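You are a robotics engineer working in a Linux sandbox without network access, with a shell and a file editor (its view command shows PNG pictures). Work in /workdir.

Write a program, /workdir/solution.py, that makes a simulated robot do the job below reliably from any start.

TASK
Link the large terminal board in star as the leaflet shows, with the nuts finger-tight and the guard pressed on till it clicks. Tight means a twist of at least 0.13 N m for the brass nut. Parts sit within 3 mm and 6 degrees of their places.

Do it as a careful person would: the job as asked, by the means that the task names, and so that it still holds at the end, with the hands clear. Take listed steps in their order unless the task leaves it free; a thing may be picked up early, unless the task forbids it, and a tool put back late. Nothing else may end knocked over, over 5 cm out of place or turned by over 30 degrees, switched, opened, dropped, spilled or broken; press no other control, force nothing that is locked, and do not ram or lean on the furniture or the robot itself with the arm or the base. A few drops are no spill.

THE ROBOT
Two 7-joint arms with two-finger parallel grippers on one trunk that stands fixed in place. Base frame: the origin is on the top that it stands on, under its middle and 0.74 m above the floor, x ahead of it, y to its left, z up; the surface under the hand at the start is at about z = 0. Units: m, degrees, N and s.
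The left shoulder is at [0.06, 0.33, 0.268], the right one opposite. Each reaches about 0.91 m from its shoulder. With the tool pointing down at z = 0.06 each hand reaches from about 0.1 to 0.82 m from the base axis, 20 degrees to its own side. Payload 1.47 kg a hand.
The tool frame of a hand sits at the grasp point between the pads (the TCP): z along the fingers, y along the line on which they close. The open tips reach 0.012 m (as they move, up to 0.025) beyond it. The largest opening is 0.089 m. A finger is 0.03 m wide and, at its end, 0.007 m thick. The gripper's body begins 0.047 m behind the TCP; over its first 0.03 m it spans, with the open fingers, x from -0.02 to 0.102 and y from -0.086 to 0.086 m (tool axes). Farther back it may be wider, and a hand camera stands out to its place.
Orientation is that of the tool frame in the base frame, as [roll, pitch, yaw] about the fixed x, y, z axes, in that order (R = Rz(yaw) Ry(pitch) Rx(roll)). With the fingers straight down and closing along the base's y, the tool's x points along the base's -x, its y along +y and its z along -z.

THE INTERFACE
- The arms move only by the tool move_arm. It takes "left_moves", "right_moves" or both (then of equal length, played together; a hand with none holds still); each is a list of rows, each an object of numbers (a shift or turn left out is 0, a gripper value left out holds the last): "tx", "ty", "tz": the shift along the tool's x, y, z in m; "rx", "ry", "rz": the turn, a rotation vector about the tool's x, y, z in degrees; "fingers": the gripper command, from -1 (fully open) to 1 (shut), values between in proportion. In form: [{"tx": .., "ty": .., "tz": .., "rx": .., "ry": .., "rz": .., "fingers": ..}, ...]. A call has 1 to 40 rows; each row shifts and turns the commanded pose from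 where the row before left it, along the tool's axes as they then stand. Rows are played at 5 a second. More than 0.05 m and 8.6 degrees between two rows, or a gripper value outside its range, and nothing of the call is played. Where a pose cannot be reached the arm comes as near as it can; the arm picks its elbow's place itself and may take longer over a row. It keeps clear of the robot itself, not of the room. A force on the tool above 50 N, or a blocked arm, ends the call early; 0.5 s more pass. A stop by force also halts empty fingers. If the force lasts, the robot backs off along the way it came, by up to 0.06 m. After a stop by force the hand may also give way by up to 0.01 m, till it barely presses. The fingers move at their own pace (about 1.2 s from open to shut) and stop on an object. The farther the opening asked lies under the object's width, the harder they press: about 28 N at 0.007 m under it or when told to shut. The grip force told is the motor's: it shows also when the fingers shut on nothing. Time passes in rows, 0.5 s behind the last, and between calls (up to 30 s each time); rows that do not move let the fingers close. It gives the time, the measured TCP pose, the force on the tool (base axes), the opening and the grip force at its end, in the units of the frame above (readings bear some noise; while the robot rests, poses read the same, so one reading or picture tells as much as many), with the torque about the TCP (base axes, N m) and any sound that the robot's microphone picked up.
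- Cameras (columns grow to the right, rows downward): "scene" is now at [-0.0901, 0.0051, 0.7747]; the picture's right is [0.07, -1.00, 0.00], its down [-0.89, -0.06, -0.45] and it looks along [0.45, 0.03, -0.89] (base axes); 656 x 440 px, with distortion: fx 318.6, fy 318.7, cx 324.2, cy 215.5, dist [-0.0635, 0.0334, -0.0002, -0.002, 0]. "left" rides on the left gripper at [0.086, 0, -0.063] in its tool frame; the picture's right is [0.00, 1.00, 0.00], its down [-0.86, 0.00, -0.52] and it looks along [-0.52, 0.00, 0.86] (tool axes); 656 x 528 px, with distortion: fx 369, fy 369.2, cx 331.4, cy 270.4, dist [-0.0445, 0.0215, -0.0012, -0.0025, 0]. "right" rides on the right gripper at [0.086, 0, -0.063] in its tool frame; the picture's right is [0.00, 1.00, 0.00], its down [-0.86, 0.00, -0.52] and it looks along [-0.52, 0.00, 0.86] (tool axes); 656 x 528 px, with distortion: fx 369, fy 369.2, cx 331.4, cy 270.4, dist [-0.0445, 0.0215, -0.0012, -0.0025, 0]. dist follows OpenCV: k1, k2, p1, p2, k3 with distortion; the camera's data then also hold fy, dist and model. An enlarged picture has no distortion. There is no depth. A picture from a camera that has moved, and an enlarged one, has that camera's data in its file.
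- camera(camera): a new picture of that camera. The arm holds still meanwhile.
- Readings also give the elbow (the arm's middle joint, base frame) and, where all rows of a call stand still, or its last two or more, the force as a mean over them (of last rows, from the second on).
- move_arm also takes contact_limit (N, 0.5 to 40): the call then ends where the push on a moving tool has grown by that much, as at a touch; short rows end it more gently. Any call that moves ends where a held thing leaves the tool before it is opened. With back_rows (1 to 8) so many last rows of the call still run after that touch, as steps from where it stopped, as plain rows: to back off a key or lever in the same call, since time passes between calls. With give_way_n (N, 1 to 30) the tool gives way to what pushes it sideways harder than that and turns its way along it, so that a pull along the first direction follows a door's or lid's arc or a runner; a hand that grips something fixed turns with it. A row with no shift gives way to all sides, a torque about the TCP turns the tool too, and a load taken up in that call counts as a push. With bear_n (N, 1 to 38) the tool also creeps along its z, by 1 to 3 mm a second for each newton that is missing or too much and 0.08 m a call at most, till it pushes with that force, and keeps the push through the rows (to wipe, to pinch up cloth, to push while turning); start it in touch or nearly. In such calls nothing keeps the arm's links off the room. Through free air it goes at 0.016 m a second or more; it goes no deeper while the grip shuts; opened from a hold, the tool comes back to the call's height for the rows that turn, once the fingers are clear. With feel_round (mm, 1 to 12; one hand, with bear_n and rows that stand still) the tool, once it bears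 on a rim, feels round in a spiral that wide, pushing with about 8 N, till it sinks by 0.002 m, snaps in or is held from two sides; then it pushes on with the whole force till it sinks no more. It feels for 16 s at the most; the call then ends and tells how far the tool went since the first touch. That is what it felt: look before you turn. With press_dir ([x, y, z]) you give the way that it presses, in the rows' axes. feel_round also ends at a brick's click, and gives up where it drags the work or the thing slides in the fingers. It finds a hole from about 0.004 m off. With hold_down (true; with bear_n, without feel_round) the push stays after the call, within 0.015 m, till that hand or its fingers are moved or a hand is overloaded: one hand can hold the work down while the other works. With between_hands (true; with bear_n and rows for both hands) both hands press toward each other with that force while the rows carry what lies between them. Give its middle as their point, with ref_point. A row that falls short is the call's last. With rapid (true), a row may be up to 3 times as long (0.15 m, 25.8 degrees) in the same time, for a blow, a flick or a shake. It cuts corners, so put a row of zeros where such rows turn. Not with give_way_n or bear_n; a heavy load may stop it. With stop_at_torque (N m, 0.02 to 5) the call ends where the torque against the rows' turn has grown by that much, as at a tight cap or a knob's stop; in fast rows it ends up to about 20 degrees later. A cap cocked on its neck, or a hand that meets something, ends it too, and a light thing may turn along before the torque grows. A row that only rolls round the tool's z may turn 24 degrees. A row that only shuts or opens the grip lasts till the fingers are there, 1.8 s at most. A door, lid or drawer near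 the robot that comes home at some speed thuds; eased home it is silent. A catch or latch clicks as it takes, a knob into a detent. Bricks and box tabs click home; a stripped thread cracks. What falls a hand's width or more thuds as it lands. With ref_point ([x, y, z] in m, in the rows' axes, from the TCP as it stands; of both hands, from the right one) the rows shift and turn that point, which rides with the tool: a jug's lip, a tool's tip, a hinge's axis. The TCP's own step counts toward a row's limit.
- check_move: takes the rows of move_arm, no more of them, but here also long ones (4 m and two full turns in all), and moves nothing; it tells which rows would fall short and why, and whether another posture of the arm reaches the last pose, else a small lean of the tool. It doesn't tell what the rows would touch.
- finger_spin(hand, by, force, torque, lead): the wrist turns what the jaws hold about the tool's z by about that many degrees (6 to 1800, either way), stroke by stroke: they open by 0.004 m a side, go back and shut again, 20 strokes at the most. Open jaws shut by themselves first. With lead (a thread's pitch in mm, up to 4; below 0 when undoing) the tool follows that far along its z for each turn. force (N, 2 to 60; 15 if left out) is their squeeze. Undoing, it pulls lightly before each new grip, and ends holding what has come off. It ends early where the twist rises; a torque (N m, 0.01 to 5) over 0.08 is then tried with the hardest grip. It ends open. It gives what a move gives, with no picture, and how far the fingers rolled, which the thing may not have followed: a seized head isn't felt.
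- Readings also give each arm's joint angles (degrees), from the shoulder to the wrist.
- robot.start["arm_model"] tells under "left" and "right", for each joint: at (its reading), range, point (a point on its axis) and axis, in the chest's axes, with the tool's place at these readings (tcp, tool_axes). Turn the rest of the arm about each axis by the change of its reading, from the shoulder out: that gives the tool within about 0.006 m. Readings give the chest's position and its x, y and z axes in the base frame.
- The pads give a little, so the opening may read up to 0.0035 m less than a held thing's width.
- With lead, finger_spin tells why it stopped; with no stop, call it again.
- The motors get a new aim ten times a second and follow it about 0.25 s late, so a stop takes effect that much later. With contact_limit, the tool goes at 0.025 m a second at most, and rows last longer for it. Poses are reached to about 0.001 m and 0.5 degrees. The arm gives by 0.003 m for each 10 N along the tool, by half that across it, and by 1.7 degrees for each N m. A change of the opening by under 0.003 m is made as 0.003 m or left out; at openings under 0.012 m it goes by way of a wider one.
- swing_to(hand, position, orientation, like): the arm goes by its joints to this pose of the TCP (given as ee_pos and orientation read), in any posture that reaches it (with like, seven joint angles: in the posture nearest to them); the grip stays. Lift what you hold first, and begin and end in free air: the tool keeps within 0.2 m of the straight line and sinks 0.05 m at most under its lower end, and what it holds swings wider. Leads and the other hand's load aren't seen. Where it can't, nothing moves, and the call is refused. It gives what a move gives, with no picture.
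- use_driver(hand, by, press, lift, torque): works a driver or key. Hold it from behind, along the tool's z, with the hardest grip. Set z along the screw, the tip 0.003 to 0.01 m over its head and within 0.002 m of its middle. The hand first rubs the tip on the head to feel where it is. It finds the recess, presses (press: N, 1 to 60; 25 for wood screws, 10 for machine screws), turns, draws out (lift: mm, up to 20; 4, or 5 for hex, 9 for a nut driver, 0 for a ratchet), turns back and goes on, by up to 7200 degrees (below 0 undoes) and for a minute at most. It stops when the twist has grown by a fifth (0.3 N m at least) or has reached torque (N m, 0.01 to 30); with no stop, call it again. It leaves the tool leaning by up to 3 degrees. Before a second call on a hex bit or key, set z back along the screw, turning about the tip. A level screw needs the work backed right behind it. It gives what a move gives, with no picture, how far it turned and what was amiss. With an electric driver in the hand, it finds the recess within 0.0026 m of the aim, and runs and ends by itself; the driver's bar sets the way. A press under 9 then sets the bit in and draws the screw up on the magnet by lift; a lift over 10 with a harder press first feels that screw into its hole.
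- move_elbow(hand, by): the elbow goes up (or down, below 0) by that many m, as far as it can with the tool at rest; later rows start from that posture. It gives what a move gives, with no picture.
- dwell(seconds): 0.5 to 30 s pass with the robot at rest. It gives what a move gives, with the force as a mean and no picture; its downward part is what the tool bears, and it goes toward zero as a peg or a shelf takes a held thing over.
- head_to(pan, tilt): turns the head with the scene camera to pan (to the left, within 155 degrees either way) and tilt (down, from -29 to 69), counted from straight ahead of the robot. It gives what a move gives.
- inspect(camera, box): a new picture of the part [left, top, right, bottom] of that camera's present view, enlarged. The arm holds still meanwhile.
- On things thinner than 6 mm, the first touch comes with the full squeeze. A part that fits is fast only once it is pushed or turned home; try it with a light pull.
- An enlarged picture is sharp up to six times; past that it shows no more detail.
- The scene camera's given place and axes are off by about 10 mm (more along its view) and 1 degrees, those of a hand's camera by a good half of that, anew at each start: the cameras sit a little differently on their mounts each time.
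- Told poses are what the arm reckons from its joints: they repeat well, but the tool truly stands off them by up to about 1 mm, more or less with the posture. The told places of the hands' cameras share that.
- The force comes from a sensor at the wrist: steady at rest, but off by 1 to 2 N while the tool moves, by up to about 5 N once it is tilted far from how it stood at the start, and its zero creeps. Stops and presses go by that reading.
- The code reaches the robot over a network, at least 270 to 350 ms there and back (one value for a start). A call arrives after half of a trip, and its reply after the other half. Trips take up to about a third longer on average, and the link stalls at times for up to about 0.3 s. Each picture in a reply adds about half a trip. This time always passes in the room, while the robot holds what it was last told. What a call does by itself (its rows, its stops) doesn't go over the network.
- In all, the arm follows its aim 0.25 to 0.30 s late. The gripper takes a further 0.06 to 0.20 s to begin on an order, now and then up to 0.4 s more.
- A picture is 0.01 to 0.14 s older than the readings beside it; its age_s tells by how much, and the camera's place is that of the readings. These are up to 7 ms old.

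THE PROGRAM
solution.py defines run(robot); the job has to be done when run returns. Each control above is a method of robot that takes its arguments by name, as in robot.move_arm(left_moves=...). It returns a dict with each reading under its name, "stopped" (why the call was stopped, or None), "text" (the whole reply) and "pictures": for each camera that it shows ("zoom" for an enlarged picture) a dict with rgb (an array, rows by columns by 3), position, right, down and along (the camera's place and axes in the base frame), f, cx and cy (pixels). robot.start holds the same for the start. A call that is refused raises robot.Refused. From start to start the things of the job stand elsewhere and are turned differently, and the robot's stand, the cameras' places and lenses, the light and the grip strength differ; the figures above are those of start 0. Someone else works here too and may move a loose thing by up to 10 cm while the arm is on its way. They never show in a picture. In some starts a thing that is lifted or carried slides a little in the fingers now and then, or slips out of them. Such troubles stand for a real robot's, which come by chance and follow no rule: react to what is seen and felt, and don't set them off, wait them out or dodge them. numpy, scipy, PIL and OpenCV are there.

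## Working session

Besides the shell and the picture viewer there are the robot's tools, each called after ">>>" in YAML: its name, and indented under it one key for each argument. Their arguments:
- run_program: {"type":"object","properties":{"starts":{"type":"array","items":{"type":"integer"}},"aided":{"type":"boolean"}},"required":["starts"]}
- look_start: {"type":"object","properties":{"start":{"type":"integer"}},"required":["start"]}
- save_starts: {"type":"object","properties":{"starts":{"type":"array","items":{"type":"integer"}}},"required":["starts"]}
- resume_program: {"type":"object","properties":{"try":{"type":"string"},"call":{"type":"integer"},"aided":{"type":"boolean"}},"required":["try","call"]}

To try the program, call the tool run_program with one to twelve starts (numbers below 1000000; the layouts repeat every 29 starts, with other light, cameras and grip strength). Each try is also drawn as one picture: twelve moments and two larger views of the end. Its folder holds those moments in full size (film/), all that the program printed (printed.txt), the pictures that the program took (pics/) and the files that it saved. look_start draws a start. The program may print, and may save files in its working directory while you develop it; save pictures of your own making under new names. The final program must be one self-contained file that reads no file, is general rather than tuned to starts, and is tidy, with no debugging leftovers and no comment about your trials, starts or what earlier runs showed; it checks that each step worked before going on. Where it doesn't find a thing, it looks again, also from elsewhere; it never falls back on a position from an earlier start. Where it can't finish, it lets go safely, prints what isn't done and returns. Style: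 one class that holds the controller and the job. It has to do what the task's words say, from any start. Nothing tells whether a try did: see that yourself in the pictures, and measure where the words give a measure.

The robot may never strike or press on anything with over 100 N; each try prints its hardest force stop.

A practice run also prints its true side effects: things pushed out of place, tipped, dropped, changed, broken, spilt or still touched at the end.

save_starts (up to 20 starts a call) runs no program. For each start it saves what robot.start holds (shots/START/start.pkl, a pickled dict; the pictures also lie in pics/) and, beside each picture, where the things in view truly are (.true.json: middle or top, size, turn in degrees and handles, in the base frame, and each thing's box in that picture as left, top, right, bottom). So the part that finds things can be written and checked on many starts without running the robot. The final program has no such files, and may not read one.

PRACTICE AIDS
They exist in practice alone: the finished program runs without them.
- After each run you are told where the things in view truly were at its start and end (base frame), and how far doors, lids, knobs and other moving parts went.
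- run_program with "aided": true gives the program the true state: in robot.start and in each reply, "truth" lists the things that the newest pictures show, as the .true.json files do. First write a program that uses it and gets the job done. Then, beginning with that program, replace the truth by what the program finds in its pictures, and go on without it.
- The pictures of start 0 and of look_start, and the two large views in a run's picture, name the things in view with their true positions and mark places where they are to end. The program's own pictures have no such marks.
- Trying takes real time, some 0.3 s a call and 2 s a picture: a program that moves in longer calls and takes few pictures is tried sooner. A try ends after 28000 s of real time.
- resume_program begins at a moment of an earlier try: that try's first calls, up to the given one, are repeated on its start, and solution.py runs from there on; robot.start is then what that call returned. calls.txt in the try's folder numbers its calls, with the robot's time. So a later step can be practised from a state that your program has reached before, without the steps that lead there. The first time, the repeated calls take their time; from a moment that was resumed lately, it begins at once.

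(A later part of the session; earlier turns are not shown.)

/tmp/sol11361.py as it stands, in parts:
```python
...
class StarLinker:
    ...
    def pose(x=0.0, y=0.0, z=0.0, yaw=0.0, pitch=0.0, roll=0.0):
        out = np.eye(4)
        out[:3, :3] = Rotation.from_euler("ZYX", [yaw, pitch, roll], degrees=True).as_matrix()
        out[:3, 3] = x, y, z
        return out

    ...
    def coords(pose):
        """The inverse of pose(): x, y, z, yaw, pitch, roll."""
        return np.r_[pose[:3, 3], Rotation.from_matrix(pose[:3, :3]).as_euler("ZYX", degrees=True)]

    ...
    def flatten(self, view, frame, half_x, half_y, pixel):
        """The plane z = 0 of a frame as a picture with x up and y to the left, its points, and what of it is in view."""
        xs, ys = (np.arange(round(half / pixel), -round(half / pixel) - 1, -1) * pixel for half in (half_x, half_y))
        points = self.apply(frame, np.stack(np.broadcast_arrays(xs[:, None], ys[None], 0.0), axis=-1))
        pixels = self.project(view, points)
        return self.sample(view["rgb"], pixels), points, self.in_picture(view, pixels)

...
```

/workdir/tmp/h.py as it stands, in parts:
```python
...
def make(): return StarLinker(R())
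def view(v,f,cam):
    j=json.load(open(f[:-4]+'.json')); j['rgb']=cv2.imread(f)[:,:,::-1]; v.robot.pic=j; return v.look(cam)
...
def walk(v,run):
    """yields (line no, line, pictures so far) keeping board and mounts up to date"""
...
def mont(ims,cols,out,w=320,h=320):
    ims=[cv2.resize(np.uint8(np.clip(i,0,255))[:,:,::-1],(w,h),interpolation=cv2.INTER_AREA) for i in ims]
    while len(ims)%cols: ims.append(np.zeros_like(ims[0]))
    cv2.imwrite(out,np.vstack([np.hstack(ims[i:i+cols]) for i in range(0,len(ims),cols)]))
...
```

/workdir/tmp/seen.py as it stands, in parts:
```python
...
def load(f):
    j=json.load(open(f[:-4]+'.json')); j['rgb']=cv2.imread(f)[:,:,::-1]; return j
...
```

```bash
cd /workdir; cat src/50_take.py
```

```text
    # ------------------------------------------------- taking and laying down

    def placings(self, kind, part, grip):
        """Hand poses for one grip on a part, each with the way up from it, a cost, how much the pads cover, and
        whether the fingertips are held back by the bench, or by whatever else the part rests on."""
        length, width, height = grip["size"]
        reach = np.interp(width, *TIP_REACH)
        tips = self.box_points((-15, 15, -width / 2 - 10, width / 2 + 10, -reach, -reach))
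        underside = self.apply(part, self.shapes[kind][:, 0])[:, 2].min()
        snap, steepest = (14, 14) if "spare" in grip else (2.5, 40)
        for yaw, flip in itertools.product(range(0, 180, PARTS[kind]["period"]), (0, 180)):
            frame = part @ self.pose(yaw=yaw + grip["turn"][0], roll=grip["turn"][1]) @ self.pose(y=grip.get("aside", 0))
            level = frame @ self.pose(pitch=np.degrees(np.arctan2(frame[2, 0], frame[2, 2]))) @ self.pose(yaw=flip)
            if self.tilt(level) < snap:
                level = self.pose(*self.coords(level)[:4])
            along = frame[:3, 0] @ level[:3, :3]
            slope = along[2] / along[0] if length > 100 and abs(along[0]) > 0.7 else 0
            face = self.apply(frame, self.box_points((-length / 2, length / 2, 0, 0, -height / 2, height / 2), 0.9))
            for lean, shift in itertools.product(LEANS, grip["shifts"]) if self.tilt(level) < steepest else ():
                tip = grip["tip"] + slope * shift + 15 * abs(np.sin(np.radians(lean)))
                deepest = level @ self.pose(shift, 0, tip, 0, lean) @ self.pose(z=TIP)
                depth = self.apply(deepest, tips)[:, 2].min() - 0.6
                for lift in {max(0, floor - depth) for floor in (0, underside * (underside > 2))}:
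                    pose = self.pose(*level[:3, 2] * lift / level[2, 2]) @ deepest
                    pad = self.apply(np.linalg.inv(pose), face)
                    covered = ((np.abs(pad[:, 0]) < 15) & (pad[:, 2] > -reach)).sum()
                    if covered and (not grip["fits"] or self.tilt(np.linalg.inv(part) @ pose) < MOST_TILT):
                        cost = grip["cost"] + abs(lean) + abs(shift) / 3 + 2 * lift + self.tilt(level) * (2 if grip["fits"] else 1)
                        yield pose, level[:3, 2], cost, covered, lift > 0

    def grasps(self, kind, part, side):
        """Ways for a hand to take a part, the best first: cost, pose, way up, opening and grip."""
        solids, out = self.obstacles(part), []
        for grip in GRIPS[kind]:
            placings = list(self.placings(kind, part, grip))
            most = max((placing[3] for placing in placings), default=0)
            for pose, up, cost, covered, grounded in placings:
                twist, wrist = self.twist(side, pose), self.polar(side, pose @ self.pose(z=250))[0]
                if covered < 0.4 * most or abs(twist) > 155 or wrist < 165:
                    continue
                cost += 30 * (1 - covered / most) + 1.5 * max(0, 212 - wrist) + abs(twist) / 25
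                cost += abs(twist - self.twist(side, self.hand(side))) / 25
                cost += 45 * sum(np.linalg.norm((pose - other)[:3, 3]) < 20 and pose[:3, 1] @ other[:3, 1] > 0.9
                                 for _, other in self.failures)
                for slack in (12, 5):
                    gap = grip["size"][1] + grip.get("spare", 0) + slack
                    fingers, body = self.clearance([pose, self.pose(*35 * up) @ pose, self.pose(*70 * up) @ pose], gap, solids)
                    risk = 5 * max(0, 6 - fingers) + 3 * max(0, 20 - body) + 2 * (12 - slack)
                    risk += (CRAMPED - 60 * min(fingers, body)) * (min(fingers, body) < 0.7)
                    out.append(dict(cost=cost + risk, pose=pose, up=up, grounded=grounded, gap=gap, grip=grip))
                    if fingers > 3:
                        break
        return sorted(out, key=lambda grasp: grasp["cost"] - 60 * (grasp["grip"]["fits"] and grasp["cost"] < CRAMPED))

    def plan_grasp(self, kind, part, seat, loyalty):
        """Chooses a hand and a grasp, and adds to it the way to a pose above it and aside, to look from.
        None if there is no grasp."""
        grasps = {}
        for (floor, ceiling), side in itertools.product(((0, CRAMPED), (CRAMPED, 400)), self.sides_near(part, loyalty)):
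            if side not in grasps:
                grasps[side] = self.grasps(kind, part, side)
            for grasp in [grasp for grasp in grasps[side] if floor <= grasp["cost"] < ceiling][:30]:
                self.use(side)
                if grasp["grip"]["fits"] and not self.seatings(kind, np.linalg.inv(grasp["pose"]) @ part, grasp["grip"], seat, 0):
                    continue
                above = self.pose(*75 * grasp["up"]) @ grasp["pose"]
                aside = max((above @ self.pose(y=y) for y in (-20, 20)), key=lambda pose: self.polar(side, pose)[0])
                stops = self.route(side, aside, onward=[above, grasp["pose"]])
                if stops:
                    return dict(grasp, stops=stops, above=above)
        return None

    def drags(self, kind, part):
        """Ways to press on a low-lying part with the shut fingers and draw it into the open, the best first:
        cost, hand pose and shift."""
        solids, outline = self.obstacles(part), self.apply(part, self.shapes[kind][:, 0])
        ways, stuck = [], min(0, self.distance(outline, solids).min())
        for heading in np.radians(np.arange(0, 360, 15) + self.coords(self.board)[3]) if outline[:, 2].min() < 12 else ():
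            steps = [self.pose(length * np.cos(heading), length * np.sin(heading)) for length in (4, 10, 20, 32, 45)]
            room = [self.distance(self.apply(step, outline), solids).min() for step in steps]
            if min(room) > stuck - 0.7 and room[-1] > 5:
                ways.append((-min(room[-1], 30) - min(room[2], 15), steps))
        out, surface = [], self.apply(part, self.box_points(self.bounds(kind), 3))
        spots = self.apply(part, np.array(list(itertools.product((-0.33, 0, 0.33), repeat=3))) * PARTS[kind]["size"])
        for spot, yaw in itertools.product(np.unique(spots[:, :2] // 3, axis=0) * 3 + 1.5, range(0, 360, 90)):
            pose = self.pose(*spot, 0, self.coords(self.board)[3] + yaw)
            under = self.apply(np.linalg.inv(pose), surface)
            pose = self.raised(pose, under[(np.abs(under[:, :2]) < (15, 7)).all(axis=1), 2].max() + TIP - 1)
            if abs(self.twist(self.side, pose)) > 155 or self.polar(self.side, pose)[0] < 200:
                continue
            for merit, steps in sorted(ways, key=lambda way: way[0])[:3]:
                fingers, body = self.clearance([pose, self.raised(pose, 35), *(step @ pose for step in steps[1:])], 0, solids)
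                cost = merit + pose[2, 3] + np.linalg.norm(spot - part[:2, 3]) / 3 + 4 * max(0, 6 - fingers)
                cost += abs(self.twist(self.side, pose)) / 25 + 30 * sum(np.linalg.norm(pose - other) < 8 for _, other in self.failures)
                if fingers > 1 and body > 8:
                    out.append((cost, pose, steps[-1]))
        return sorted(out, key=lambda drag: drag[0])

    def drag(self, kind, part):
        """Draws a hemmed-in part into the open with the fingertips; tells whether there was a way to try it."""
        side = self.side
        for _, pose, shift in self.drags(kind, part)[:20]:
            stops = self.route(side, self.raised(pose, 60), onward=[pose, shift @ pose])
            if stops:
                if not self.move(side, *stops, gap=0) and self.lower(side, self.raised(pose, -8), 12, 3):
                    pressing = self.raised(self.hand(side), -2)
                    self.move(side, pressing, shift @ pressing, step=3, contact_limit=22)
                self.rise(side)
                self.failures.append((part, pose))
                self.lose(kind, part)
                return True
        return False

    def holding(self):
        """Whether the jaws are still kept apart by the part that they took."""
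        return self.held is not None and self.gap(self.side) > max(self.held["grip"]["size"][1] - 10, 0) + 1.5

    def lift(self, kind, part):
        """Lifts the part that was just taken, first drawing it away from the arm's foot if it lies close to that.
        Tells whether it came freely."""
        hand = self.hand(self.side)
        outward = self.apply(part, self.box_points(self.bounds(kind), 10))[:, :2] - self.shoulder[self.side]
        nearest = min(outward, key=np.linalg.norm)
        away = self.pose(*nearest * max(0, 88 / np.linalg.norm(nearest) - 1))
        stops = self.raised(hand, 2), away @ self.raised(hand, 4), away @ self.raised(hand, 22)
        return not self.move(self.side, *stops, contact_limit=20)

    def poised(self, grasp):
        """Whether the hand is about at the end of the way to a grasp."""
        off = self.coords(np.linalg.inv(self.hand(self.side)) @ grasp["stops"][-1])
        return np.linalg.norm(off[:3]) < 30 and np.linalg.norm(off[3:]) < 14

    def take(self, kind, part, grasp):
        """Goes down to a grasp, shuts the jaws and lifts; tells whether the part is in the hand. For a thin part the
        fingertips go on until they touch what it rests on."""
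        side, grip = self.side, grasp["grip"]
        if not self.poised(grasp) and self.move(side, *grasp["stops"], gap=FULL_GAP):
            return False
        self.move(side, grasp["above"], gap=grasp["gap"])
        beyond, limit = (2.5, 4) if grasp["grounded"] else (0, 8)
        self.lower(side, self.pose(*-beyond * grasp["up"]) @ grasp["pose"], 14, limit, grasp["up"])
        x, y, z, _, pitch, _ = self.coords(np.linalg.inv(self.hand(side)) @ grasp["pose"])
        if np.linalg.norm([x, y, z]) < 2.5 + beyond / 2:
            hold = self.pose(x, 0, z, 0, pitch) @ np.linalg.inv(grasp["pose"]) @ part
            hold = max((hold @ self.pose(yaw=yaw) for yaw in range(0, 360, PARTS[kind]["period"])), key=lambda h: h[1, 1])
            excess = self.set_gap(side, grip["size"][1] - 10) - grip["size"][1]
            if -2.9 < excess < 1.2 + grip.get("spare", 0) and self.gap(side) > 1.5 and self.lift(kind, part):
                self.forget(kind, part)
                self.held = dict(kind=kind, pose=hold, grip=grip)
                return True
            self.set_gap(side, grasp["gap"])
        self.move(side, grasp["above"])
        return False

    def close_in(self, kind, seat):
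        """Finds a part and makes sure of its pose from close by. Gives the pose and a grasp, each None if there is none."""
        part = None if kind in self.astray else self.find_waiting(kind)
        if part is None:
            part = self.find_astray(kind)
            return part, None if part is None else self.plan_grasp(kind, part, seat, 150)
        for looks in range(4):
            grasp = self.plan_grasp(kind, part, seat, 1000 if looks else 150)
            if grasp is None:
                self.lose(kind, part)
                return None, None
            if looks and self.poised(grasp):
                return part, grasp
            self.forget(kind, part)
            stopped = self.move(self.side, *grasp["stops"], gap=FULL_GAP)
            seen = [] if stopped else self.notice(self.look(self.side), kind, part)
            if not seen:
                break
            part = seen[0]
        if any(np.linalg.norm((part - missed)[:3, 3]) < 10 for missed, _ in self.failures):
            self.lose(kind, part)
        self.failures.append((part, grasp["pose"]))
        return None, None

    def pick(self, kind, seat):
        """Takes a part and lifts it. One that is hemmed in is first drawn clear; if a grasp fails, others are tried."""
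        self.failures = []
        for attempt in range(12):
            part, grasp = self.close_in(kind, seat)
            if part is None or (grasp is None or grasp["cost"] >= CRAMPED and attempt % 3 < 2) and self.drag(kind, part):
                continue
            if grasp:
                if self.take(kind, part, grasp):
                    return
                self.failures.append((part, grasp["pose"]))
            self.lose(kind, part)
        raise RuntimeError(f"the {kind} could not be picked up")

    def held_points(self, hand):
        return self.apply(hand @ self.held["pose"], self.shapes[self.held["kind"]][:, 0])

    def carrying_height(self, goal):
        """The height of the hand at which the held part passes over the board, on its way to a hand pose."""
        hang = max(hand[2, 3] - self.held_points(hand)[:, 2].min() for hand in (self.hand(self.side), np.eye(4), goal))
        top = max([61] + [place[2, 3] + PARTS[kind]["size"][2] / 2 for kind, place in self.fitted])
        return max(hang, TIP) + top + 24

    def let_go(self, room):
        self.set_gap(self.side, self.gap(self.side) + room)
        self.held = None

    def laying_poses(self):
        """Tilts and heights of the hand that lay the held part on the bench, the nearest to a good way to rest first."""
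        options = {}
        for (axis, cost), limit in itertools.product(PARTS[self.held["kind"]]["rests"], (56, 40, 28)):
            up = self.held["pose"][:3, :3] @ axis
            needed, about = np.degrees(np.arccos(np.clip(up[2], -1, 1))), np.array([up[1], -up[0], 0])
            hand = np.eye(4)
            hand[:3, :3] = Rotation.from_rotvec(about * min(needed, limit) / (np.linalg.norm(about) + 1e-9), degrees=True).as_matrix()
            fingers, body = (self.apply(hand, part)[:, 2].min() for part in self.hand_points(self.held["grip"]["size"][1] + 4))
            bottom = self.held_points(hand)[:, 2].min()
            fall = max(0, bottom - min(fingers - 0.5, body - 11))
            options[cost + 100 * (needed > 135) + needed - 0.8 * min(needed, limit) + 2 * fall] = self.raised(hand, fall - bottom)
        return [options[cost] for cost in sorted(options)]

    def laying_route(self):
        """Stops that bring the held part over a free spot of the bench, along the arm if it can be, and the hand pose
        that lays it there; None if there is no such spot."""
        side, solids = self.side, self.solids() + [(np.eye(4), box) for box in CAMERA_POLE]
        spots = [self.around(side, distance, bearing, 0) for distance in (290, 350, 410, 470) for bearing in range(-90, 91, 10)]
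        spots = [spot for spot in spots if 130 < spot[0, 3] < self.board[0, 3] + 170 and -60 < SIDES[side] * spot[1, 3] < 450
                 and self.distance(spot[:3, 3], solids) > 85]
        spots.sort(key=lambda spot: np.linalg.norm((spot - self.hand(side))[:2, 3]))
        turns = (0, 180), (45, -45, 135, -135), (90, -90)
        for tilted, yaws, spot in itertools.product(self.laying_poses()[:3], turns, spots[:10]):
            heading = np.degrees(np.arctan2(*(tilted @ self.held["pose"])[1::-1, 0]))
            goals = [spot @ self.pose(yaw=yaw - heading) @ tilted for yaw in yaws]
            for goal in sorted(goals, key=lambda pose: abs(self.twist(side, pose))):
                back = goal @ self.pose(z=45)
                if self.polar(side, goal @ self.pose(z=290))[0] > 250 and min(self.clearance([goal, back], 60, solids)) > 10:
                    stops = self.route(side, self.raised(goal, 45), self.carrying_height(goal), [goal, back])
                    if stops:
                        return stops, goal
        return None

    def lay_down(self):
        """Lays the held part on a free spot of the bench or, if none is in reach, on whatever is under it. A tilted hand
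        draws back level at first, so that its upper finger tips the part over."""
        side, kind = self.side, self.held["kind"]
        stops, goal = self.laying_route() or ([self.hand(side)], self.raised(self.hand(side), TIP - self.hand(side)[2, 3]))
        if not self.move(side, *stops):
            self.lower(side, self.raised(goal, -2), 12, 3)
        self.lose(kind, self.hand(side) @ self.held["pose"])
        self.let_go(4)
        level = self.pose(*30 * self.hand(side)[:2, 2]) @ self.hand(side)
        self.move(side, level, level @ self.pose(z=45), step=8)
```

```bash
cd /workdir; cat src/60_fit.py src/90_dev.py src/91_quick.py src/92_drop.py; cat tmp/h.py tmp/ed.py tmp/ev.py
```

```text
    # ----------------------------------------------------------- fitting a part

    def seatings(self, kind, hold, grip, seat, room):
        """The turns of a seat that leave the fingers some room with a part so held, by the twist that they need."""
        goals = [(self.board @ seat @ self.pose(yaw=yaw) @ np.linalg.inv(hold), seat @ self.pose(yaw=yaw))
                 for yaw in range(0, 360, PARTS[kind]["period"])]
        goals.sort(key=lambda goal: abs(self.twist(self.side, goal[0])))
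        return [turned for goal, turned in goals
                for fingers, body in [self.clearance([goal], grip["size"][1] + 9, self.solids())] if fingers > room and body > room + 5]

    def carry(self, seat):
        """Brings the held part over its seat. Gives the seat, turned to suit the hand; None if it did not get there."""
        side, kind, hold = self.side, self.held["kind"], self.held["pose"]
        for seat in self.seatings(kind, hold, self.held["grip"], seat, -3):
            goal = self.board @ seat @ np.linalg.inv(hold)
            height = self.carrying_height(goal)
            over = self.raised(goal, height - goal[2, 3])
            stops = self.route(side, over, height, [goal])
            if stops:
                # Lengthwise to the box's wall the link could fall into the gap behind it, so it is turned first.
                turned = self.pose(*(stops[0] - over)[:3, 3]) @ over
                if kind == "link" and self.reachable(side, [stops[0], turned, *stops[1:], goal]):
                    stops.insert(1, turned)
                if self.move(side, *stops):
                    return None
                self.move(side, self.raised(goal, PARTS[kind]["entry"] + 16), contact_limit=5)
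                return seat if self.holding() else None
        return None

    def check_hold(self, view):
        """Corrects the held part's pose where the hand's camera clearly shows that it slid down or tipped."""
        kind, hand = self.held["kind"], self.hand(self.side)
        expected = hand @ self.held["pose"]
        view = self.enlarge(view, expected[:3, 3], 0.5 * max(PARTS[kind]["size"]) + 10)
        order = [0, 1, 2, 3, 4, 5] if abs(self.held["pose"][1, 1]) > 0.7 else [1, 0, 2, 3, 5, 4]
        aside, down = [-0.6, 0, 0.6], np.arange(-16, 3, 0.5)
        choices = []
        for margin, axes in ((0, ([-1, 0, 1], aside, [-1, 0, 1], [0], [0], [0])),
                             (0.05, ([0], aside, down, [0], [0], [0])),
                             (0.2, (np.arange(-4, 4.1, 0.5), aside, down, [0], np.arange(-9, 10, 1.5), [0]))):
            for start in self.scan(view, kind, expected, False, [axes[i] for i in order], 0.5):
                share, pose = self.refine([view], kind, start, False, (0.6, 0.6, 0.6, 0.3, 0.5, 0.5), 0.5)
                change = self.coords(np.linalg.inv(expected) @ pose) * [len(axes[i]) > 3 for i in order]
                choices.append((max(share, 0.3) - margin, change))
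        self.held["pose"] = self.held["pose"] @ self.pose(*max(choices, key=lambda choice: choice[0])[1])

    def insert(self, seat):
        """Lowers the held part onto its seat, feeling for it if it meets a rim; tells whether it got there."""
        side, spec = self.side, PARTS[self.held["kind"]]
        slack, self.clicked = min(0.6 * spec["entry"], 5.5), False
        for _ in range(3):
            view = self.look(side)
            self.fix_board(view)
            self.check_hold(view)
            goal = self.board @ seat @ np.linalg.inv(self.held["pose"])
            self.lower(side, self.raised(goal, -2), spec["entry"] + 2, spec["push"])
            if self.holding() and slack < self.hand(side)[2, 3] - goal[2, 3] < spec["entry"] + 8:
                down = -(self.hand(side) @ TOOL_TO_HAND)[2, :3]
                self.play(side, [{}] * 10, bear_n=14, feel_round=3, press_dir=list(down))
            short = self.hand(side)[2, 3] - goal[2, 3]
            if not self.holding() or short <= slack:
                return self.holding()
            self.move(side, self.raised(self.hand(side), 8), self.raised(goal, max(spec["entry"] + 16, short + 8)))
        return False

    def upright(self, place, period):
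        """The upright hand pose with the fingertips at a place on the board that needs the least twist."""
        poses = [self.board @ place @ self.pose(z=TIP, yaw=yaw) for yaw in range(0, 360, period)]
        return min(poses, key=lambda pose: abs(self.twist(self.side, pose)))

    def seen_at(self, kind, place):
        """Looks at a place on the board, if need be from several sides. Gives the pose of the part that stands on or
        straight over it, relative to the place; None if there is none."""
        side = self.side
        self.rise(side)
        self.move(side, self.hand(side), gap=FULL_GAP)
        for twist in (None, -50, 50):
            if twist is None or self.hover(self.apply(self.board, place[:3, 3]), 170, twist):
                view = self.look(side)
                self.fix_board(view)
                pose = self.board @ place
                view = self.enlarge(view, pose[:3, 3], 0.9 * max(PARTS[kind]["size"]) + 4)
                axes = ([0], [0], np.arange(-3, 18, 0.5), range(0, 60, 5) if kind == "nut" else [0], [0], [0])
                share, found = max((self.refine([view], kind, start, True, (0.5, 0.5, 2, 3, 1, 1), 0.5)
                                    for start in self.scan(view, kind, pose, True, axes, 0.5)), key=lambda fit: fit[0])
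                if share > 0.55:
                    return np.linalg.inv(pose) @ found
        return None

    def embrace(self, nut):
        """Sets the open jaws round a nut on its stud."""
        side = self.side
        grip = self.upright(self.pose(*nut[:3, 3] + (0, 0, NUT_TIP), yaw=self.coords(nut)[3]), 60)
        off = self.coords(np.linalg.inv(self.hand(side)) @ grip)
        if np.linalg.norm(off[3:]) > 5 or np.linalg.norm(off[:3]) > 15:
            self.rise(side, grip[2, 3] + 16)
            self.move(side, self.raised(grip, max(16, self.hand(side)[2, 3] - grip[2, 3])), gap=PARTS["nut"]["size"][1] + 9)
        self.lower(side, grip, 10, 5)

    def run_down(self, place, height):
        """Turns a nut down from a height over its place until it has stopped twice. Between the stages the fingertips
        are set level with it, as their rubbing on the link would feel like tightness. Gives the height that is left
        by the count of turns, and whether the nut ended tight."""
        side, stops = self.side, 0
        for _ in range(12):
            stopped = self.call("finger_spin", hand=side, by=float(np.clip(180 * height / THREAD_PITCH, 360, 1080)),
                                lead=THREAD_PITCH, torque=TIGHT)
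            text = self.reading["text"]
            height -= THREAD_PITCH * abs(float(re.search(r"fingers rolled: (-?[\d.]+)", text).group(1))) / 360
            stops = stops + 1 if stopped else 0
            if stops == 2 or height < -3.5:
                break
            level = (self.board @ place)[2, 3] + max(height, 0) + NUT_TIP + TIP
            self.move(side, self.raised(self.hand(side), level - self.hand(side)[2, 3]))
        slipped = re.search(r"slip, at about ([\d.]+)", text)
        twist = TIGHT if "torque asked" in text else float(slipped.group(1)) if slipped else 0
        return height, stops == 2 and twist > 0.75 * TIGHT

    def unscrew(self, nut):
        """Takes a nut off its stud again."""
        side, grip = self.side, GRIPS["nut"][0]
        self.embrace(nut)
        for _ in range(3):
            self.call("finger_spin", hand=side, by=-1080, lead=-THREAD_PITCH, torque=3 * TIGHT)
            if self.gap(side) < grip["size"][1] + 4:
                self.held = dict(kind="nut", pose=self.pose(z=-TIP - NUT_TIP), grip=grip)
                if self.move(side, self.raised(self.hand(side), 20), contact_limit=10):
                    self.let_go(9)
                return

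    def screw_home(self, place, nut):
        """Runs the nut down until it is tight on the link; one that jams or does not bite is taken off again.
        Tells whether it is home."""
        for _ in range(3):
            self.embrace(nut)
            left, tight = self.run_down(place, (nut - place)[2, 3])
            found = self.seen_at("nut", place)
            if tight and (abs(left) < 0.5 or found is not None and found[2, 3] < 0.4):
                return True
            if found is None:
                return False
            nut = place @ found
            if tight:
                break
        self.unscrew(nut)
        return False

    def press_home(self, kind, place, forces):
        """Presses on a part's top with the shut fingers, harder each time; tells whether it is home. The guard is
        pressed until it clicks."""
        side = self.side
        top = self.upright(place @ self.pose(z=PARTS[kind]["size"][2] / 2 + np.interp(0, *TIP_REACH) - TIP), 180)
        self.rise(side, top[2, 3] + 35)
        self.move(side, self.raised(top, 35), gap=0)
        if not self.lower(side, self.raised(top, -3), 12, 3):
            return False
        for force in forces:
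            proud = (self.hand(side) - top)[2, 3]
            if proud > 9 or proud < 1 and (self.clicked or kind != "guard"):
                break
            self.move(side, self.raised(top, -15), step=2, contact_limit=force)
        return (self.hand(side) - top)[2, 3] < 2.2

    def fasten(self, kind, place, seat):
        """Screws or presses home the part that was just set on its seat; tells whether it now sits in its place."""
        if kind == "nut":
            return self.screw_home(place, seat)
        if kind != "link" and not self.press_home(kind, place, (24, 32) if kind == "guard" else (14, 22)):
            return False
        found = self.seen_at(kind, place)
        return found is not None and found[2, 3] < 7 and self.tilt(found) < 6

    def fit(self, kind, place):
        """Does one step of the leaflet, starting over with the part wherever it ends up if something goes wrong."""
        entrance = self.raised(place, PARTS[kind]["release"])
        for _ in range(9):
            self.pick(kind, entrance)
            seat = self.carry(entrance) if self.held["grip"]["fits"] else None
            if seat is not None and self.insert(seat):
                self.let_go(9)
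                if self.fasten(kind, place, seat):
                    self.fitted.append((kind, place))
                    return
            if self.holding():
                self.lay_down()
            else:
                self.held = None
                self.lose(kind, self.hand(self.side))
        raise RuntimeError(f"the {kind} could not be fitted")

    def work(self):
        for side in SIDES:
            self.park(side)
        self.find_furniture()
        for side in SIDES:
            self.use(side)
            self.calibrate()
        for kind, place in STEPS:
            self.fit(kind, self.pose(*place))

    def withdraw(self):
        """Lets go of what is still held, on the bench, and takes the hands clear."""
        if self.holding():
            self.lay_down()
        self.use(None)

    def run(self):
        for stage in (self.work, self.withdraw):
            try:
                stage()
            except Exception as trouble:
                print(f"Stopped: {trouble}.")
        missing = [kind for kind, _ in STEPS[len(self.fitted):]]
        print("Not fitted: " + ", ".join(missing) + "." if missing else "The board is linked in star.")


# ---------------------------------------------------------------- development wrapper
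import sys, pickle, traceback, time as _time
np.set_printoptions(precision=1, suppress=True, linewidth=250)
KIND = {'star link': 'link', 'brass nut': 'nut', 'phase barrier': 'barrier', 'finger guard': 'guard'}
LOG = open('log.txt', 'w')
def log(*a): print(*a, file=LOG, flush=True)
class Spy:
    def __init__(s, robot):
        s.r = robot; s.start = robot.start; s.Refused = robot.Refused; s.n = 0; s.truth = robot.start.get('truth') or []; s.job = None; s.t = 0; s.npic = 0
    def __getattr__(s, name):
        def f(**k):
            r = getattr(s.r, name)(**k); s.n += 1
            if r.get('truth'): s.truth = r['truth']
            if name == 'camera' and k['camera'] == 'scene': s.scene_truth = r.get('truth') or []
            if name in ('camera', 'inspect'):
                log(f'  #{s.n} {name} {k}'); return r
            if name == 'check_move':
                if 'every row' not in r['text']: log(f'  #{s.n} check: no')
                return r
            side = k.get('hand') or ('left' if 'left_moves' in k else 'right')
            kk = {a: (len(b) if a.endswith('moves') else b) for a, b in k.items() if a not in ('position', 'orientation', 'like', 'hand', 'press_dir')}
            j = s.job; j.reading = r; s.t = r['time']
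            extra = [l[:170] for l in r['text'].split('\n') if not re.match(r'(time|left_|right_|chest|head pan|truth|left joints|right joints)', l) and l.strip()]
            log(f'  #{s.n} t{r["time"]:.0f} {name} {side[0]} {list(kk.values())[:1]} {dict(list(kk.items())[1:]) or ""}', j.coords(j.hand(side)), 'F', j.force(side), 'g%.1f' % j.gap(side), extra or '')
            return r
        return f
def true_err(job, kind, pose):
    T = [t for t in job.robot.truth if KIND.get(t['name']) == kind]
    if not T: return ''
    t = min(T, key=lambda t: np.linalg.norm(np.array(t['centre']) * 1000 - pose[:3, 3])); c = job.coords(pose)
    return f"err {c[:3] - np.array(t['centre']) * 1000} yaw {job.wrap(c[3] - t['yaw'] - 90 * (kind == 'barrier'), PARTS[kind]['period']):.1f} tilt {t['tilt']}"
def short(job, v):
    if isinstance(v, np.ndarray): return str(job.coords(v)) if v.shape == (4, 4) else str(v)
    if isinstance(v, dict): return v.get('camera', '{}')
    if isinstance(v, (list, tuple)): return '[' + ', '.join(short(job, x) for x in v[:4]) + ']'
    if isinstance(v, float): return '%.2f' % v
    return str(v)
def trace(name, enter=False):
    old = getattr(StarLinker, name)
    def f(job, *a, **k):
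        if enter: log(f'> {name}', *[short(job, x) for x in a])
        if name == 'study': job._q = []
        was = job.held and job.held['pose']; nl = len(job.loose)
        t = _time.process_time(); r = old(job, *a, **k); more = ''
        if name in ('match', 'settle'): more = true_err(job, a[1], r[1])
        if name == 'check_hold': more = 'moved ' + short(job, np.linalg.inv(was) @ job.held['pose']) + ' ' + true_err(job, job.held['kind'], job.hand(job.side) @ job.held['pose'])
        if name == 'fix_scene': more = 'mount ' + short(job, job.mount_error['scene']) + ' leaflet ' + short(job, job.furniture[-1][0] @ job.pose(z=151))
        if name in ('fix_board', 'calibrate', 'find_furniture'): more = 'board ' + short(job, job.board) + ' mount ' + (short(job, job.mount_error[job.side]) if job.side else '')
        if name == 'study': more = ('' if r is None else true_err(job, a[0], r)) + ' q ' + str(np.round(job.__dict__.get('_q', []), 2).tolist()[-3:])
        if name == 'plan_grasp': g = r; more = 'none' if g is None else f"{job.side} cost {g['cost']:.0f} gap {g['gap']} grip {GRIPS[a[0]].index(g['grip'])} {short(job, g['pose'])}"
        if name == 'settle' and sys._getframe(1).f_code.co_name == 'match': return r
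        if name == 'refine':
            job._last = r[0]; return r
        if name == 'agreement': job._q.append(r); return r
        if name == 'drags': log('< drags', len(r), *([('%.0f' % r[0][0]), short(job, r[0][1]), r[0][2][:2, 3]] if r else [])); return r
        if name == 'seen_at': more = 'q %.2f' % job._last
        if name in ('fit', 'lay_down'): more = str([(KIND[t['name']], t['centre'], t['yaw'], t['tilt']) for t in job.robot.truth if KIND.get(t['name']) == (a[0] if a else '')])
        log(f'< {name}', *([] if enter else [short(job, x) for x in a if isinstance(x, str)]), '=', '' if name == 'plan_grasp' else short(job, r), more, '(%.1fs)' % (_time.process_time() - t))
        return r
    setattr(StarLinker, name, f)
for n in ('fit', 'pick', 'carry', 'insert', 'screw_home', 'press_home', 'study', 'lay_down'): trace(n, True)
for n in ('match', 'settle', 'check_hold', 'fix_board', 'fix_scene', 'calibrate', 'find_furniture', 'plan_grasp', 'seen_at', 'take', 'run_down', 'unscrew', 'refine', 'agreement', 'drags'): trace(n)
def _tb(name):
    old = getattr(StarLinker, name)
    def f(job):
        try: return old(job)
        except Exception: log(traceback.format_exc()); raise
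    setattr(StarLinker, name, f)
_tb('work'); _tb('withdraw')
def run(robot):
    spy = Spy(robot); job = spy.job = StarLinker(spy)
    try: job.run()
    except Exception: print(traceback.format_exc()[-700:]); log(traceback.format_exc())
    print('t', spy.t, 'calls', spy.n, 'astray', list(job.astray))
def _fasten(job, kind, place, seat, old=StarLinker.fasten):
    if kind in ('nut', 'guard'): job.rise(job.side); return True
    return old(job, kind, place, seat)
StarLinker.fasten = _fasten
STEPS[-1] = ('guard', (STUD_ROW, 0, 54.5, 90))
import random
DROPS = {'link': 1, 'barrier': 2, 'guard': 2}
def _carry(job, seat, old=StarLinker.carry):
    kind = job.held['kind']; done = job.__dict__.setdefault('_dropped', [])
    if done.count((kind, len(job.fitted))) >= DROPS.get(kind, 0) / (2 if kind == 'barrier' else 1): return old(job, seat)
    done.append((kind, len(job.fitted))); rnd = random.Random(int(job.board[0, 3] * 1000) + len(done)); play = job.play
    def dropping(side, rows, **o):
        job.play = play
        i = int(len(rows) * rnd.uniform(0.1, 0.98)); rows = rows[:i + 2]; rows[i].update(job.jaws(job.held['grip']['size'][1] + 14))
        play(side, rows); job.set_gap(side, 0); log('DROPPED', kind, i)
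        return 'dropped'
    job.play = dropping
    r = old(job, seat); job.play = play
    return r
StarLinker.carry = _carry
def _fit2(job, kind, place, old=StarLinker.fit):
    if kind not in DROPS: job.fitted.append((kind, place)); return
    job._studies = 0
    try: old(job, kind, place)
    except RuntimeError as e:
        print('FAILED', kind, e); log('< FAILED', kind, e); job.astray.pop(kind, None); job.held = None; job.fitted.append((kind, place))
StarLinker.fit = _fit2
def _study(job, kind, point, old=StarLinker.study):
    job._studies += 1
    if job._studies > 8: raise RuntimeError('dev: search cut short')
    return old(job, kind, point)
StarLinker.study = _study
import sys,pickle,cv2,time,re,json,os,glob,numpy as np
sys.path.insert(0,'/workdir'); import build
np.set_printoptions(precision=1,suppress=True,linewidth=200)
src=''.join(build.expand(n) for n in ('00_head','01_const','main'))
open(f'/tmp/sol{os.getpid()}.py','w').write(src); exec(compile(src,f'/tmp/sol{os.getpid()}.py','exec'))
START=pickle.load(open(glob.glob('/workdir/shots/*/start.pkl')[0],'rb'))
class R:
    start=START
    class Refused(Exception): pass
    def camera(s,camera): return {'pictures':{camera:s.pic}}
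    def inspect(s,camera,box): return {'pictures':{'zoom':s.pic}}
    def check_move(s,**k): return {'text':'every row is in reach'}
def make(): return StarLinker(R())
def view(v,f,cam):
    j=json.load(open(f[:-4]+'.json')); j['rgb']=cv2.imread(f)[:,:,::-1]; v.robot.pic=j; return v.look(cam)
def nums(s): return np.array([float(x) for x in s.split()])
def walk(v,run):
    """yields (line no, line, pictures so far) keeping board and mounts up to date"""
    L=open(run+'/log.txt').read().split('\n'); pics=sorted(glob.glob(run+'/pics/*.png'),key=lambda f:int(os.path.basename(f).split('_')[0]))[3:]
    got=[]; sides=iter(('left','right')); v.step=-1
    for n,l in enumerate(L):
        m=re.match(r'< calibrate.*board \[(.*?)\] mount \[(.*?)\]',l)
        if m: v.board=v.pose(*nums(m[1])); v.mount_error[next(sides)]=v.pose(*nums(m[2]))
        m=re.match(r'< fix_board.*board \[(.*?)\]',l)
        if m: v.board=v.pose(*nums(m[1]))
        m=re.match(r"  #\d+ (camera|inspect) \{'camera': '(\w+)'",l)
        if m:
            if len(got)>=len(pics): return
            got.append((pics[len(got)],m[2],m[1]))
        if l.startswith('> fit'): v.step+=1
        yield n,l,got
def overlay(v,vw,kind,pose,pad=0.75,rest=True,txt=''):
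    P=v.edge_pairs(vw,kind,pose,rest)[:,0]; uv=v.project(vw,v.apply(pose,P)); c=(uv.max(0)+uv.min(0))/2; h=int(np.ptp(uv,axis=0).max()*pad)+4
    k=160/h; M=np.array([[k,0,160-k*c[0]],[0,k,160-k*c[1]]]); im=cv2.warpAffine(vw['rgb'],M,(320,320),flags=cv2.INTER_CUBIC).clip(0,255).astype(np.uint8)
    for p in uv@M[:,:2].T+M[:,2]: cv2.circle(im,(int(round(p[0])),int(round(p[1]))),1,(255,0,255),-1)
    cv2.putText(im,txt,(3,14),0,.45,(255,255,0),1); return im
def mont(ims,cols,out,w=320,h=320):
    ims=[cv2.resize(np.uint8(np.clip(i,0,255))[:,:,::-1],(w,h),interpolation=cv2.INTER_AREA) for i in ims]
    while len(ims)%cols: ims.append(np.zeros_like(ims[0]))
    cv2.imwrite(out,np.vstack([np.hstack(ims[i:i+cols]) for i in range(0,len(ims),cols)]))
def all_studies(pat):
    """studies with the true centre where a later study of the same search found it"""
    v=make(); out=[]
    for run in sorted(glob.glob(f'/workdir/runs/{pat}')):
        if not os.path.exists(run+'/log.txt'): continue
        cur=None; open_=[]
        for n,l,got in walk(v,run):
            m=re.match(r'> study (\w+) \[(.*?)\]',l)
            if m: cur=dict(kind=m[1],point=nums(m[2]),k=len(got),name=f'{os.path.basename(run)}:{n}',board=v.board.copy(),mount=dict(v.mount_error),true=None,step=v.step)
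            if l.startswith('> pick') or l.startswith('< take') or l.startswith('< drags'): open_=[]
            if l.startswith('< study') and cur:
                cur['pics']=[g for g in got[cur['k']:] if g[2]=='camera'][:4]
                m=re.match(r'< study = \[(.*?)\] err \[(.*?)\] yaw (\S+) tilt (\S+)',l); cur['found']=bool(m); open_.append(cur); out.append(cur)
                if m:
                    for o in open_: o['true']=nums(m[1])[:3]-nums(m[2]); o['pose']=v.pose(*nums(m[1]))
                cur=None
    return out
def sub(f, a, b):
    f='/workdir/src/'+f+'.py'; s=open(f).read(); assert s.count(a)==1, (f,s.count(a),a); open(f,'w').write(s.replace(a,b))
def redef(f, name, text, upto=None):
    """replace method(s) from def name up to the next def (or def upto)"""
    import re
    f='/workdir/src/'+f+'.py'; s=open(f).read(); i=s.index(f'    def {name}(')
    if upto: j=s.index(f'    def {upto}(')
    else:
        m=re.search(r'\n\n    (def |@|# --)',s[i:]); j=i+m.start()+2 if m else len(s)
    open(f,'w').write(s[:i]+text.strip('\n')+'\n'+('\n' if j<len(s) else '')+s[j:])
import sys,re
# usage: ev.py run [first] [n]: events of a log
L=open(f'/workdir/runs/{sys.argv[1]}/log.txt').read().split('\n')
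out=[f'{i}:'+re.sub(r'\s+',' ',l)[:190] for i,l in enumerate(L) if (re.match(r'[<>D]',l) and not re.search(r'fix_board|calibrate|match|> carry|> insert|< pick|> pick|> study|furnit|> press|> lay|laying|< lay',l)) or 'stopped in' in l and 'changed' not in l]
a=int(sys.argv[2]) if len(sys.argv)>2 else 0; n=int(sys.argv[3]) if len(sys.argv)>3 else 40
print('\n'.join(out[a:a+n])); print(len(out))
```

View /workdir/runs/030_start244/film.png

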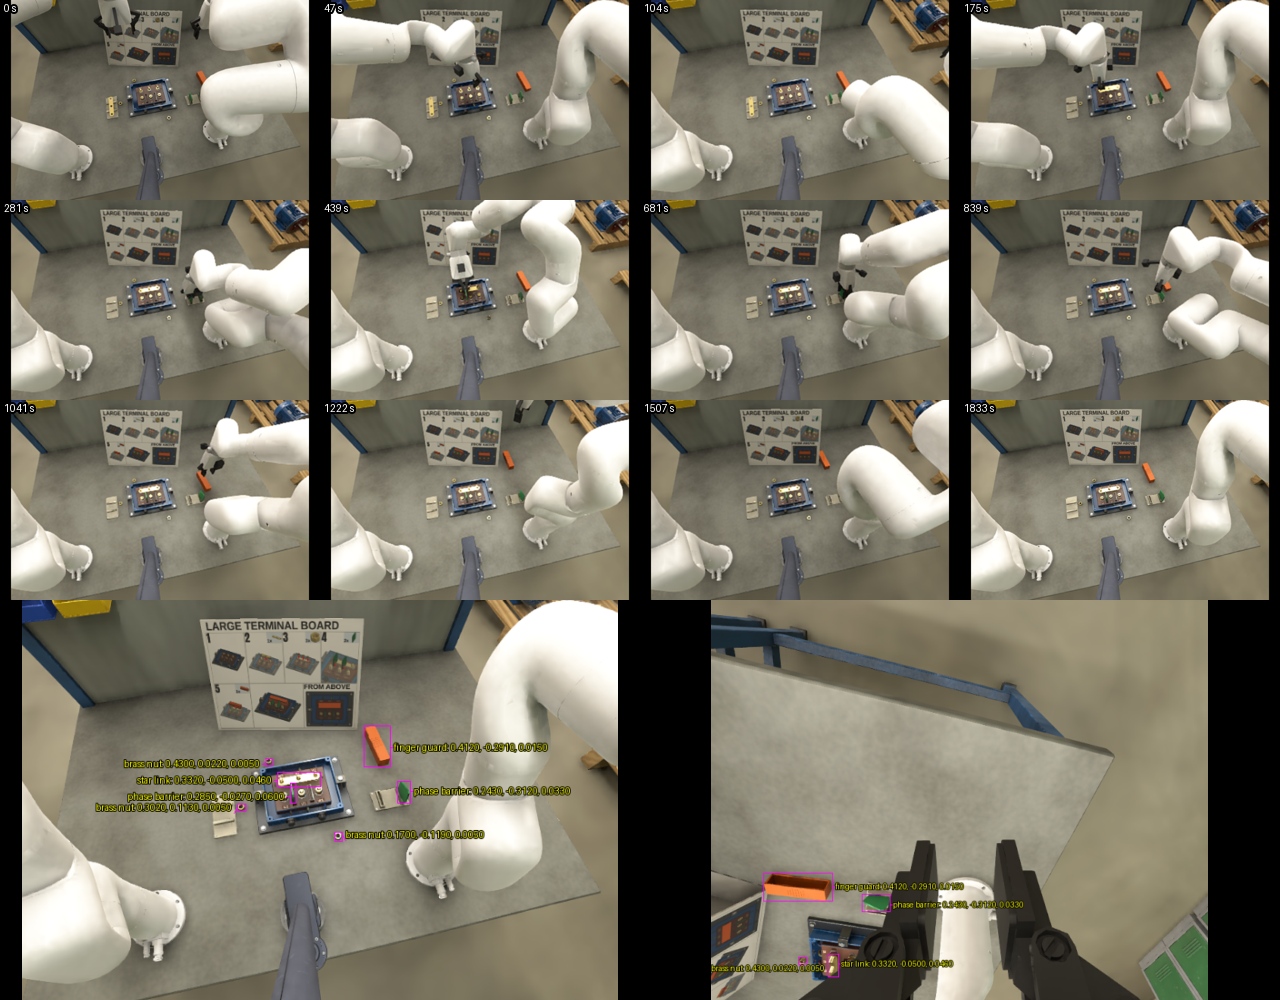

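```bash
cd /workdir; python3 - <<'E'
import json,glob
names={}
for f in sorted(glob.glob('shots/*/pics/000_scene.true.json'))[:29]:
    T=json.load(open(f))
    T=T if isinstance(T,list) else T.get('things',T)
    print(f.split('/')[1],' '.join(f"{t['name'].split()[-1][:4]}({t['centre'][0]*1000:.0f},{t['centre'][1]*1000:.0f})" for t in T if 'centre' in t))
E
cat tmp/gb.py; cat tmp/plan.py | head -40
```

```text
0 link(340,210) barr(295,-202) barr(295,-258) nut(169,73) nut(417,145) nut(293,428) guar(420,-245) leaf(633,-106)
1 link(340,210) barr(295,-202) barr(295,-258) nut(328,378) nut(154,57) nut(489,150) guar(219,-117) leaf(686,-25)
10 link(290,210) barr(245,-202) barr(245,-258) nut(385,193) nut(203,234) nut(317,158) guar(131,-21) leaf(546,137)
11 link(290,160) barr(245,-252) barr(245,-308) nut(139,-15) nut(140,108) nut(348,343) guar(446,-43) leaf(661,-63)
12 link(290,160) barr(245,-252) barr(245,-308) nut(170,-119) nut(302,113) nut(430,22) guar(339,-359) leaf(617,-67)
13 link(190,260) barr(145,-152) barr(145,-208) nut(240,184) nut(149,184) guar(362,-178) leaf(443,96)
14 link(340,260) barr(295,-152) barr(295,-208) nut(495,410) nut(464,187) nut(334,399) guar(530,5) leaf(722,17)
15 link(340,110) barr(295,-302) barr(295,-358) nut(301,194) nut(467,58) nut(380,198) guar(519,-425) leaf(647,-131)
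16 link(340,60) barr(295,-352) barr(295,-408) nut(302,114) nut(188,90) nut(483,-117) guar(452,-361)
17 link(340,260) barr(295,-152) barr(295,-208) nut(183,55) nut(252,249) nut(388,323) guar(410,-152) leaf(595,-61)
18 link(340,110) barr(295,-302) barr(295,-358) nut(427,217) nut(208,-22) nut(486,36) guar(472,-396) leaf(665,-47)
19 link(340,210) barr(295,-202) barr(295,-258) nut(437,180) nut(450,279) nut(228,36) guar(104,-53) leaf(679,-94)
2 link(240,110) barr(195,-302) barr(195,-358) nut(62,-57) nut(174,51) nut(429,-19) guar(376,-329) leaf(567,-147)
20 link(240,160) barr(195,-252) barr(195,-308) nut(354,139) nut(281,212) nut(209,114) guar(344,-334) leaf(528,-6)
21 link(240,110) barr(195,-302) barr(195,-358) nut(128,10) nut(355,165) nut(262,65) guar(388,-322) leaf(591,-167)
22 link(340,60) barr(295,-352) barr(295,-408) nut(263,128) nut(346,112) nut(174,-70) guar(357,-520) leaf(641,-84)
23 link(290,160) barr(245,-252) barr(245,-308) nut(533,55) nut(488,64) nut(297,291) guar(145,-175)
24 link(240,160) barr(195,-252) barr(195,-308) nut(374,92) nut(251,268) nut(154,117) guar(81,-115) leaf(580,20)
25 link(340,210) barr(295,-202) barr(295,-258) nut(208,212) nut(145,263) nut(485,283) guar(144,-90)
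26 link(340,210) barr(295,-202) barr(295,-258) nut(194,213) nut(221,62) nut(538,51) guar(410,-288) leaf(702,82)
27 link(290,160) barr(245,-252) barr(245,-308) nut(430,124) nut(217,258) guar(296,-195) leaf(629,36)
28 link(190,210) barr(145,-202) barr(145,-258) nut(269,141) nut(195,143) nut(232,264) guar(297,-279) leaf(547,81)
29 link(340,210) barr(295,-202) barr(295,-258) nut(169,73) nut(417,145) nut(293,428) guar(420,-245) leaf(633,-106)
3 link(290,110) barr(245,-302) barr(245,-358) nut(265,196) nut(341,301) nut(214,162) guar(225,-445) leaf(568,-20)
30 link(340,210) barr(295,-202) barr(295,-258) nut(328,378) nut(154,57) nut(489,150) guar(219,-117) leaf(686,-25)
31 link(240,110) barr(195,-302) barr(195,-358) nut(62,-57) nut(174,51) nut(429,-19) guar(376,-329) leaf(567,-147)
32 link(290,110) barr(245,-302) barr(245,-358) nut(265,196) nut(341,301) nut(214,162) guar(225,-445) leaf(568,-20)
33 link(340,110) barr(295,-302) barr(295,-358) nut(371,182) nut(241,-31) nut(489,-22) guar(393,-305) leaf(667,-51)
34 link(340,210) barr(295,-202) barr(295,-258) nut(228,200) nut(278,306) nut(185,109) guar(133,-112) leaf(675,-22)
exec(open('/workdir/tmp/h.py').read())
S=pickle.load(open('/workdir/tmp/S.pkl','rb')); v=make()
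part,parts=int(sys.argv[1]),2
sel=[s for s in S if s['kind']=='link' and s['true'] is not None and s['true'][2]>25 and s['point'][2]>80]+[s for s in S if s['name'] in('030_start250:274',)]
for s in sel[part::parts]:
    v.board=s['board']; v.mount_error=s['mount']; views=[view(v,f,c) for f,c,_ in s['pics']]; out=[]
    for seed in range(4):
        v.random=np.random.default_rng(seed); t=time.process_time()
        G=v.guess_poses(views,s['kind'],s['point'],v.solids())
        fits=[v.refine(views,s['kind'],g,False,(3,3,3,8,8,8),1.2) for g in G]
        sh,p=max(fits,key=lambda f:f[0]); out.append('%s%.2f'%('+' if np.linalg.norm(p[:3,3]-s['true'])<6 else '-',sh))
    print(s['name'],s['kind'],s['true'],out,'%.1fs'%(time.process_time()-t),flush=True)
import sys,numpy as np,time
sys.path.insert(0,'/workdir'); import build
np.set_printoptions(precision=1,suppress=True,linewidth=200)
src=build.expand('00_head')+build.expand('01_const')+build.expand('main'); exec(compile(src,'/tmp/full.py','exec')); open('/tmp/full.py','w').write(src)
import pickle,glob
class R: pass
r=R(); r.start=pickle.load(open(sorted(glob.glob('/workdir/shots/*/start.pkl'))[0],'rb'))
def job(bx,by):
    j=StarLinker(r); j.board=j.pose(bx,by); j.side='left'
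    j.stands=[('link',j.pose(bx-20,by+210,17.5))]+[('barrier',j.pose(bx-65,by-y,30)) for y in (202,258)]
    return j
def show(j,kind,part,side='left',n=3):
    t=time.time(); j.side=side
    for g in j.grasps(kind,part,side)[:n]: print('  ',kind,'%.0f'%g['cost'],'grip',GRIPS[kind].index(g['grip']),g['gap'],g['grounded'],j.coords(g['pose']))
    print('  (%.1fs)'%(time.time()-t))
if __name__=='__main__':
    j=job(310,0); show(j,'link',j.pose(290,210,17.5)); show(j,'link',j.pose(284,210.5,7.8,-91.3,0,0.4))
    j=job(360,-150); show(j,'link',j.pose(335.3,65.5,7.6,-80.8,0,-0.3))
    j=job(310,-50); show(j,'link',j.pose(313.4,-52.2,45,-89.9,0,-45.2)); show(j,'link',j.pose(462.8,182.3,2.1,-20.1,-.3,-1.2)); show(j,'link',j.pose(283.6,128.5,8,73.9,-5.8,1.6))
    show(j,'barrier',j.pose(242.7,-201.7,2.6,2,0.1,90.2),'right'); show(j,'barrier',j.pose(400,-301.7,2.6,2,0.1,90.2),'right')
```

```bash
cd /workdir; cat > tmp/bench.py <<'E'
exec(open('/workdir/tmp/h.py').read())
ims=[]
for run in ['030_start244','030_start246','030_start247','030_start248','030_start250','030_start252']:
    v=make()
    for n,l,got in walk(v,'/workdir/runs/'+run):
        if l.startswith('< fix_scene'): break
    f=[g for g in got if g[1]=='scene' and g[2]=='camera'][-1][0]
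    vw=view(v,f,'scene')
    rgb,pts,seen=v.flatten(vw,v.pose(v.board[0,3],v.board[1,3],0),600,900,3.0)
    im=np.ascontiguousarray(np.uint8(rgb*seen[...,None]))
    for k in range(-600,601,200): cv2.line(im,(0,200+k//3),(600,200+k//3),(255,0,0),1)
    for k in range(-800,801,200): cv2.line(im,(300+k//3,0),(300+k//3,400),(255,0,0),1)
    cv2.putText(im,str(v.coords(v.board)[:4]),(3,14),0,.5,(255,255,0),1); ims.append(im)
mont(ims,2,'/workdir/tmp/o.png',601,401)
E
python3 tmp/bench.py
```

```text
(no output)
```

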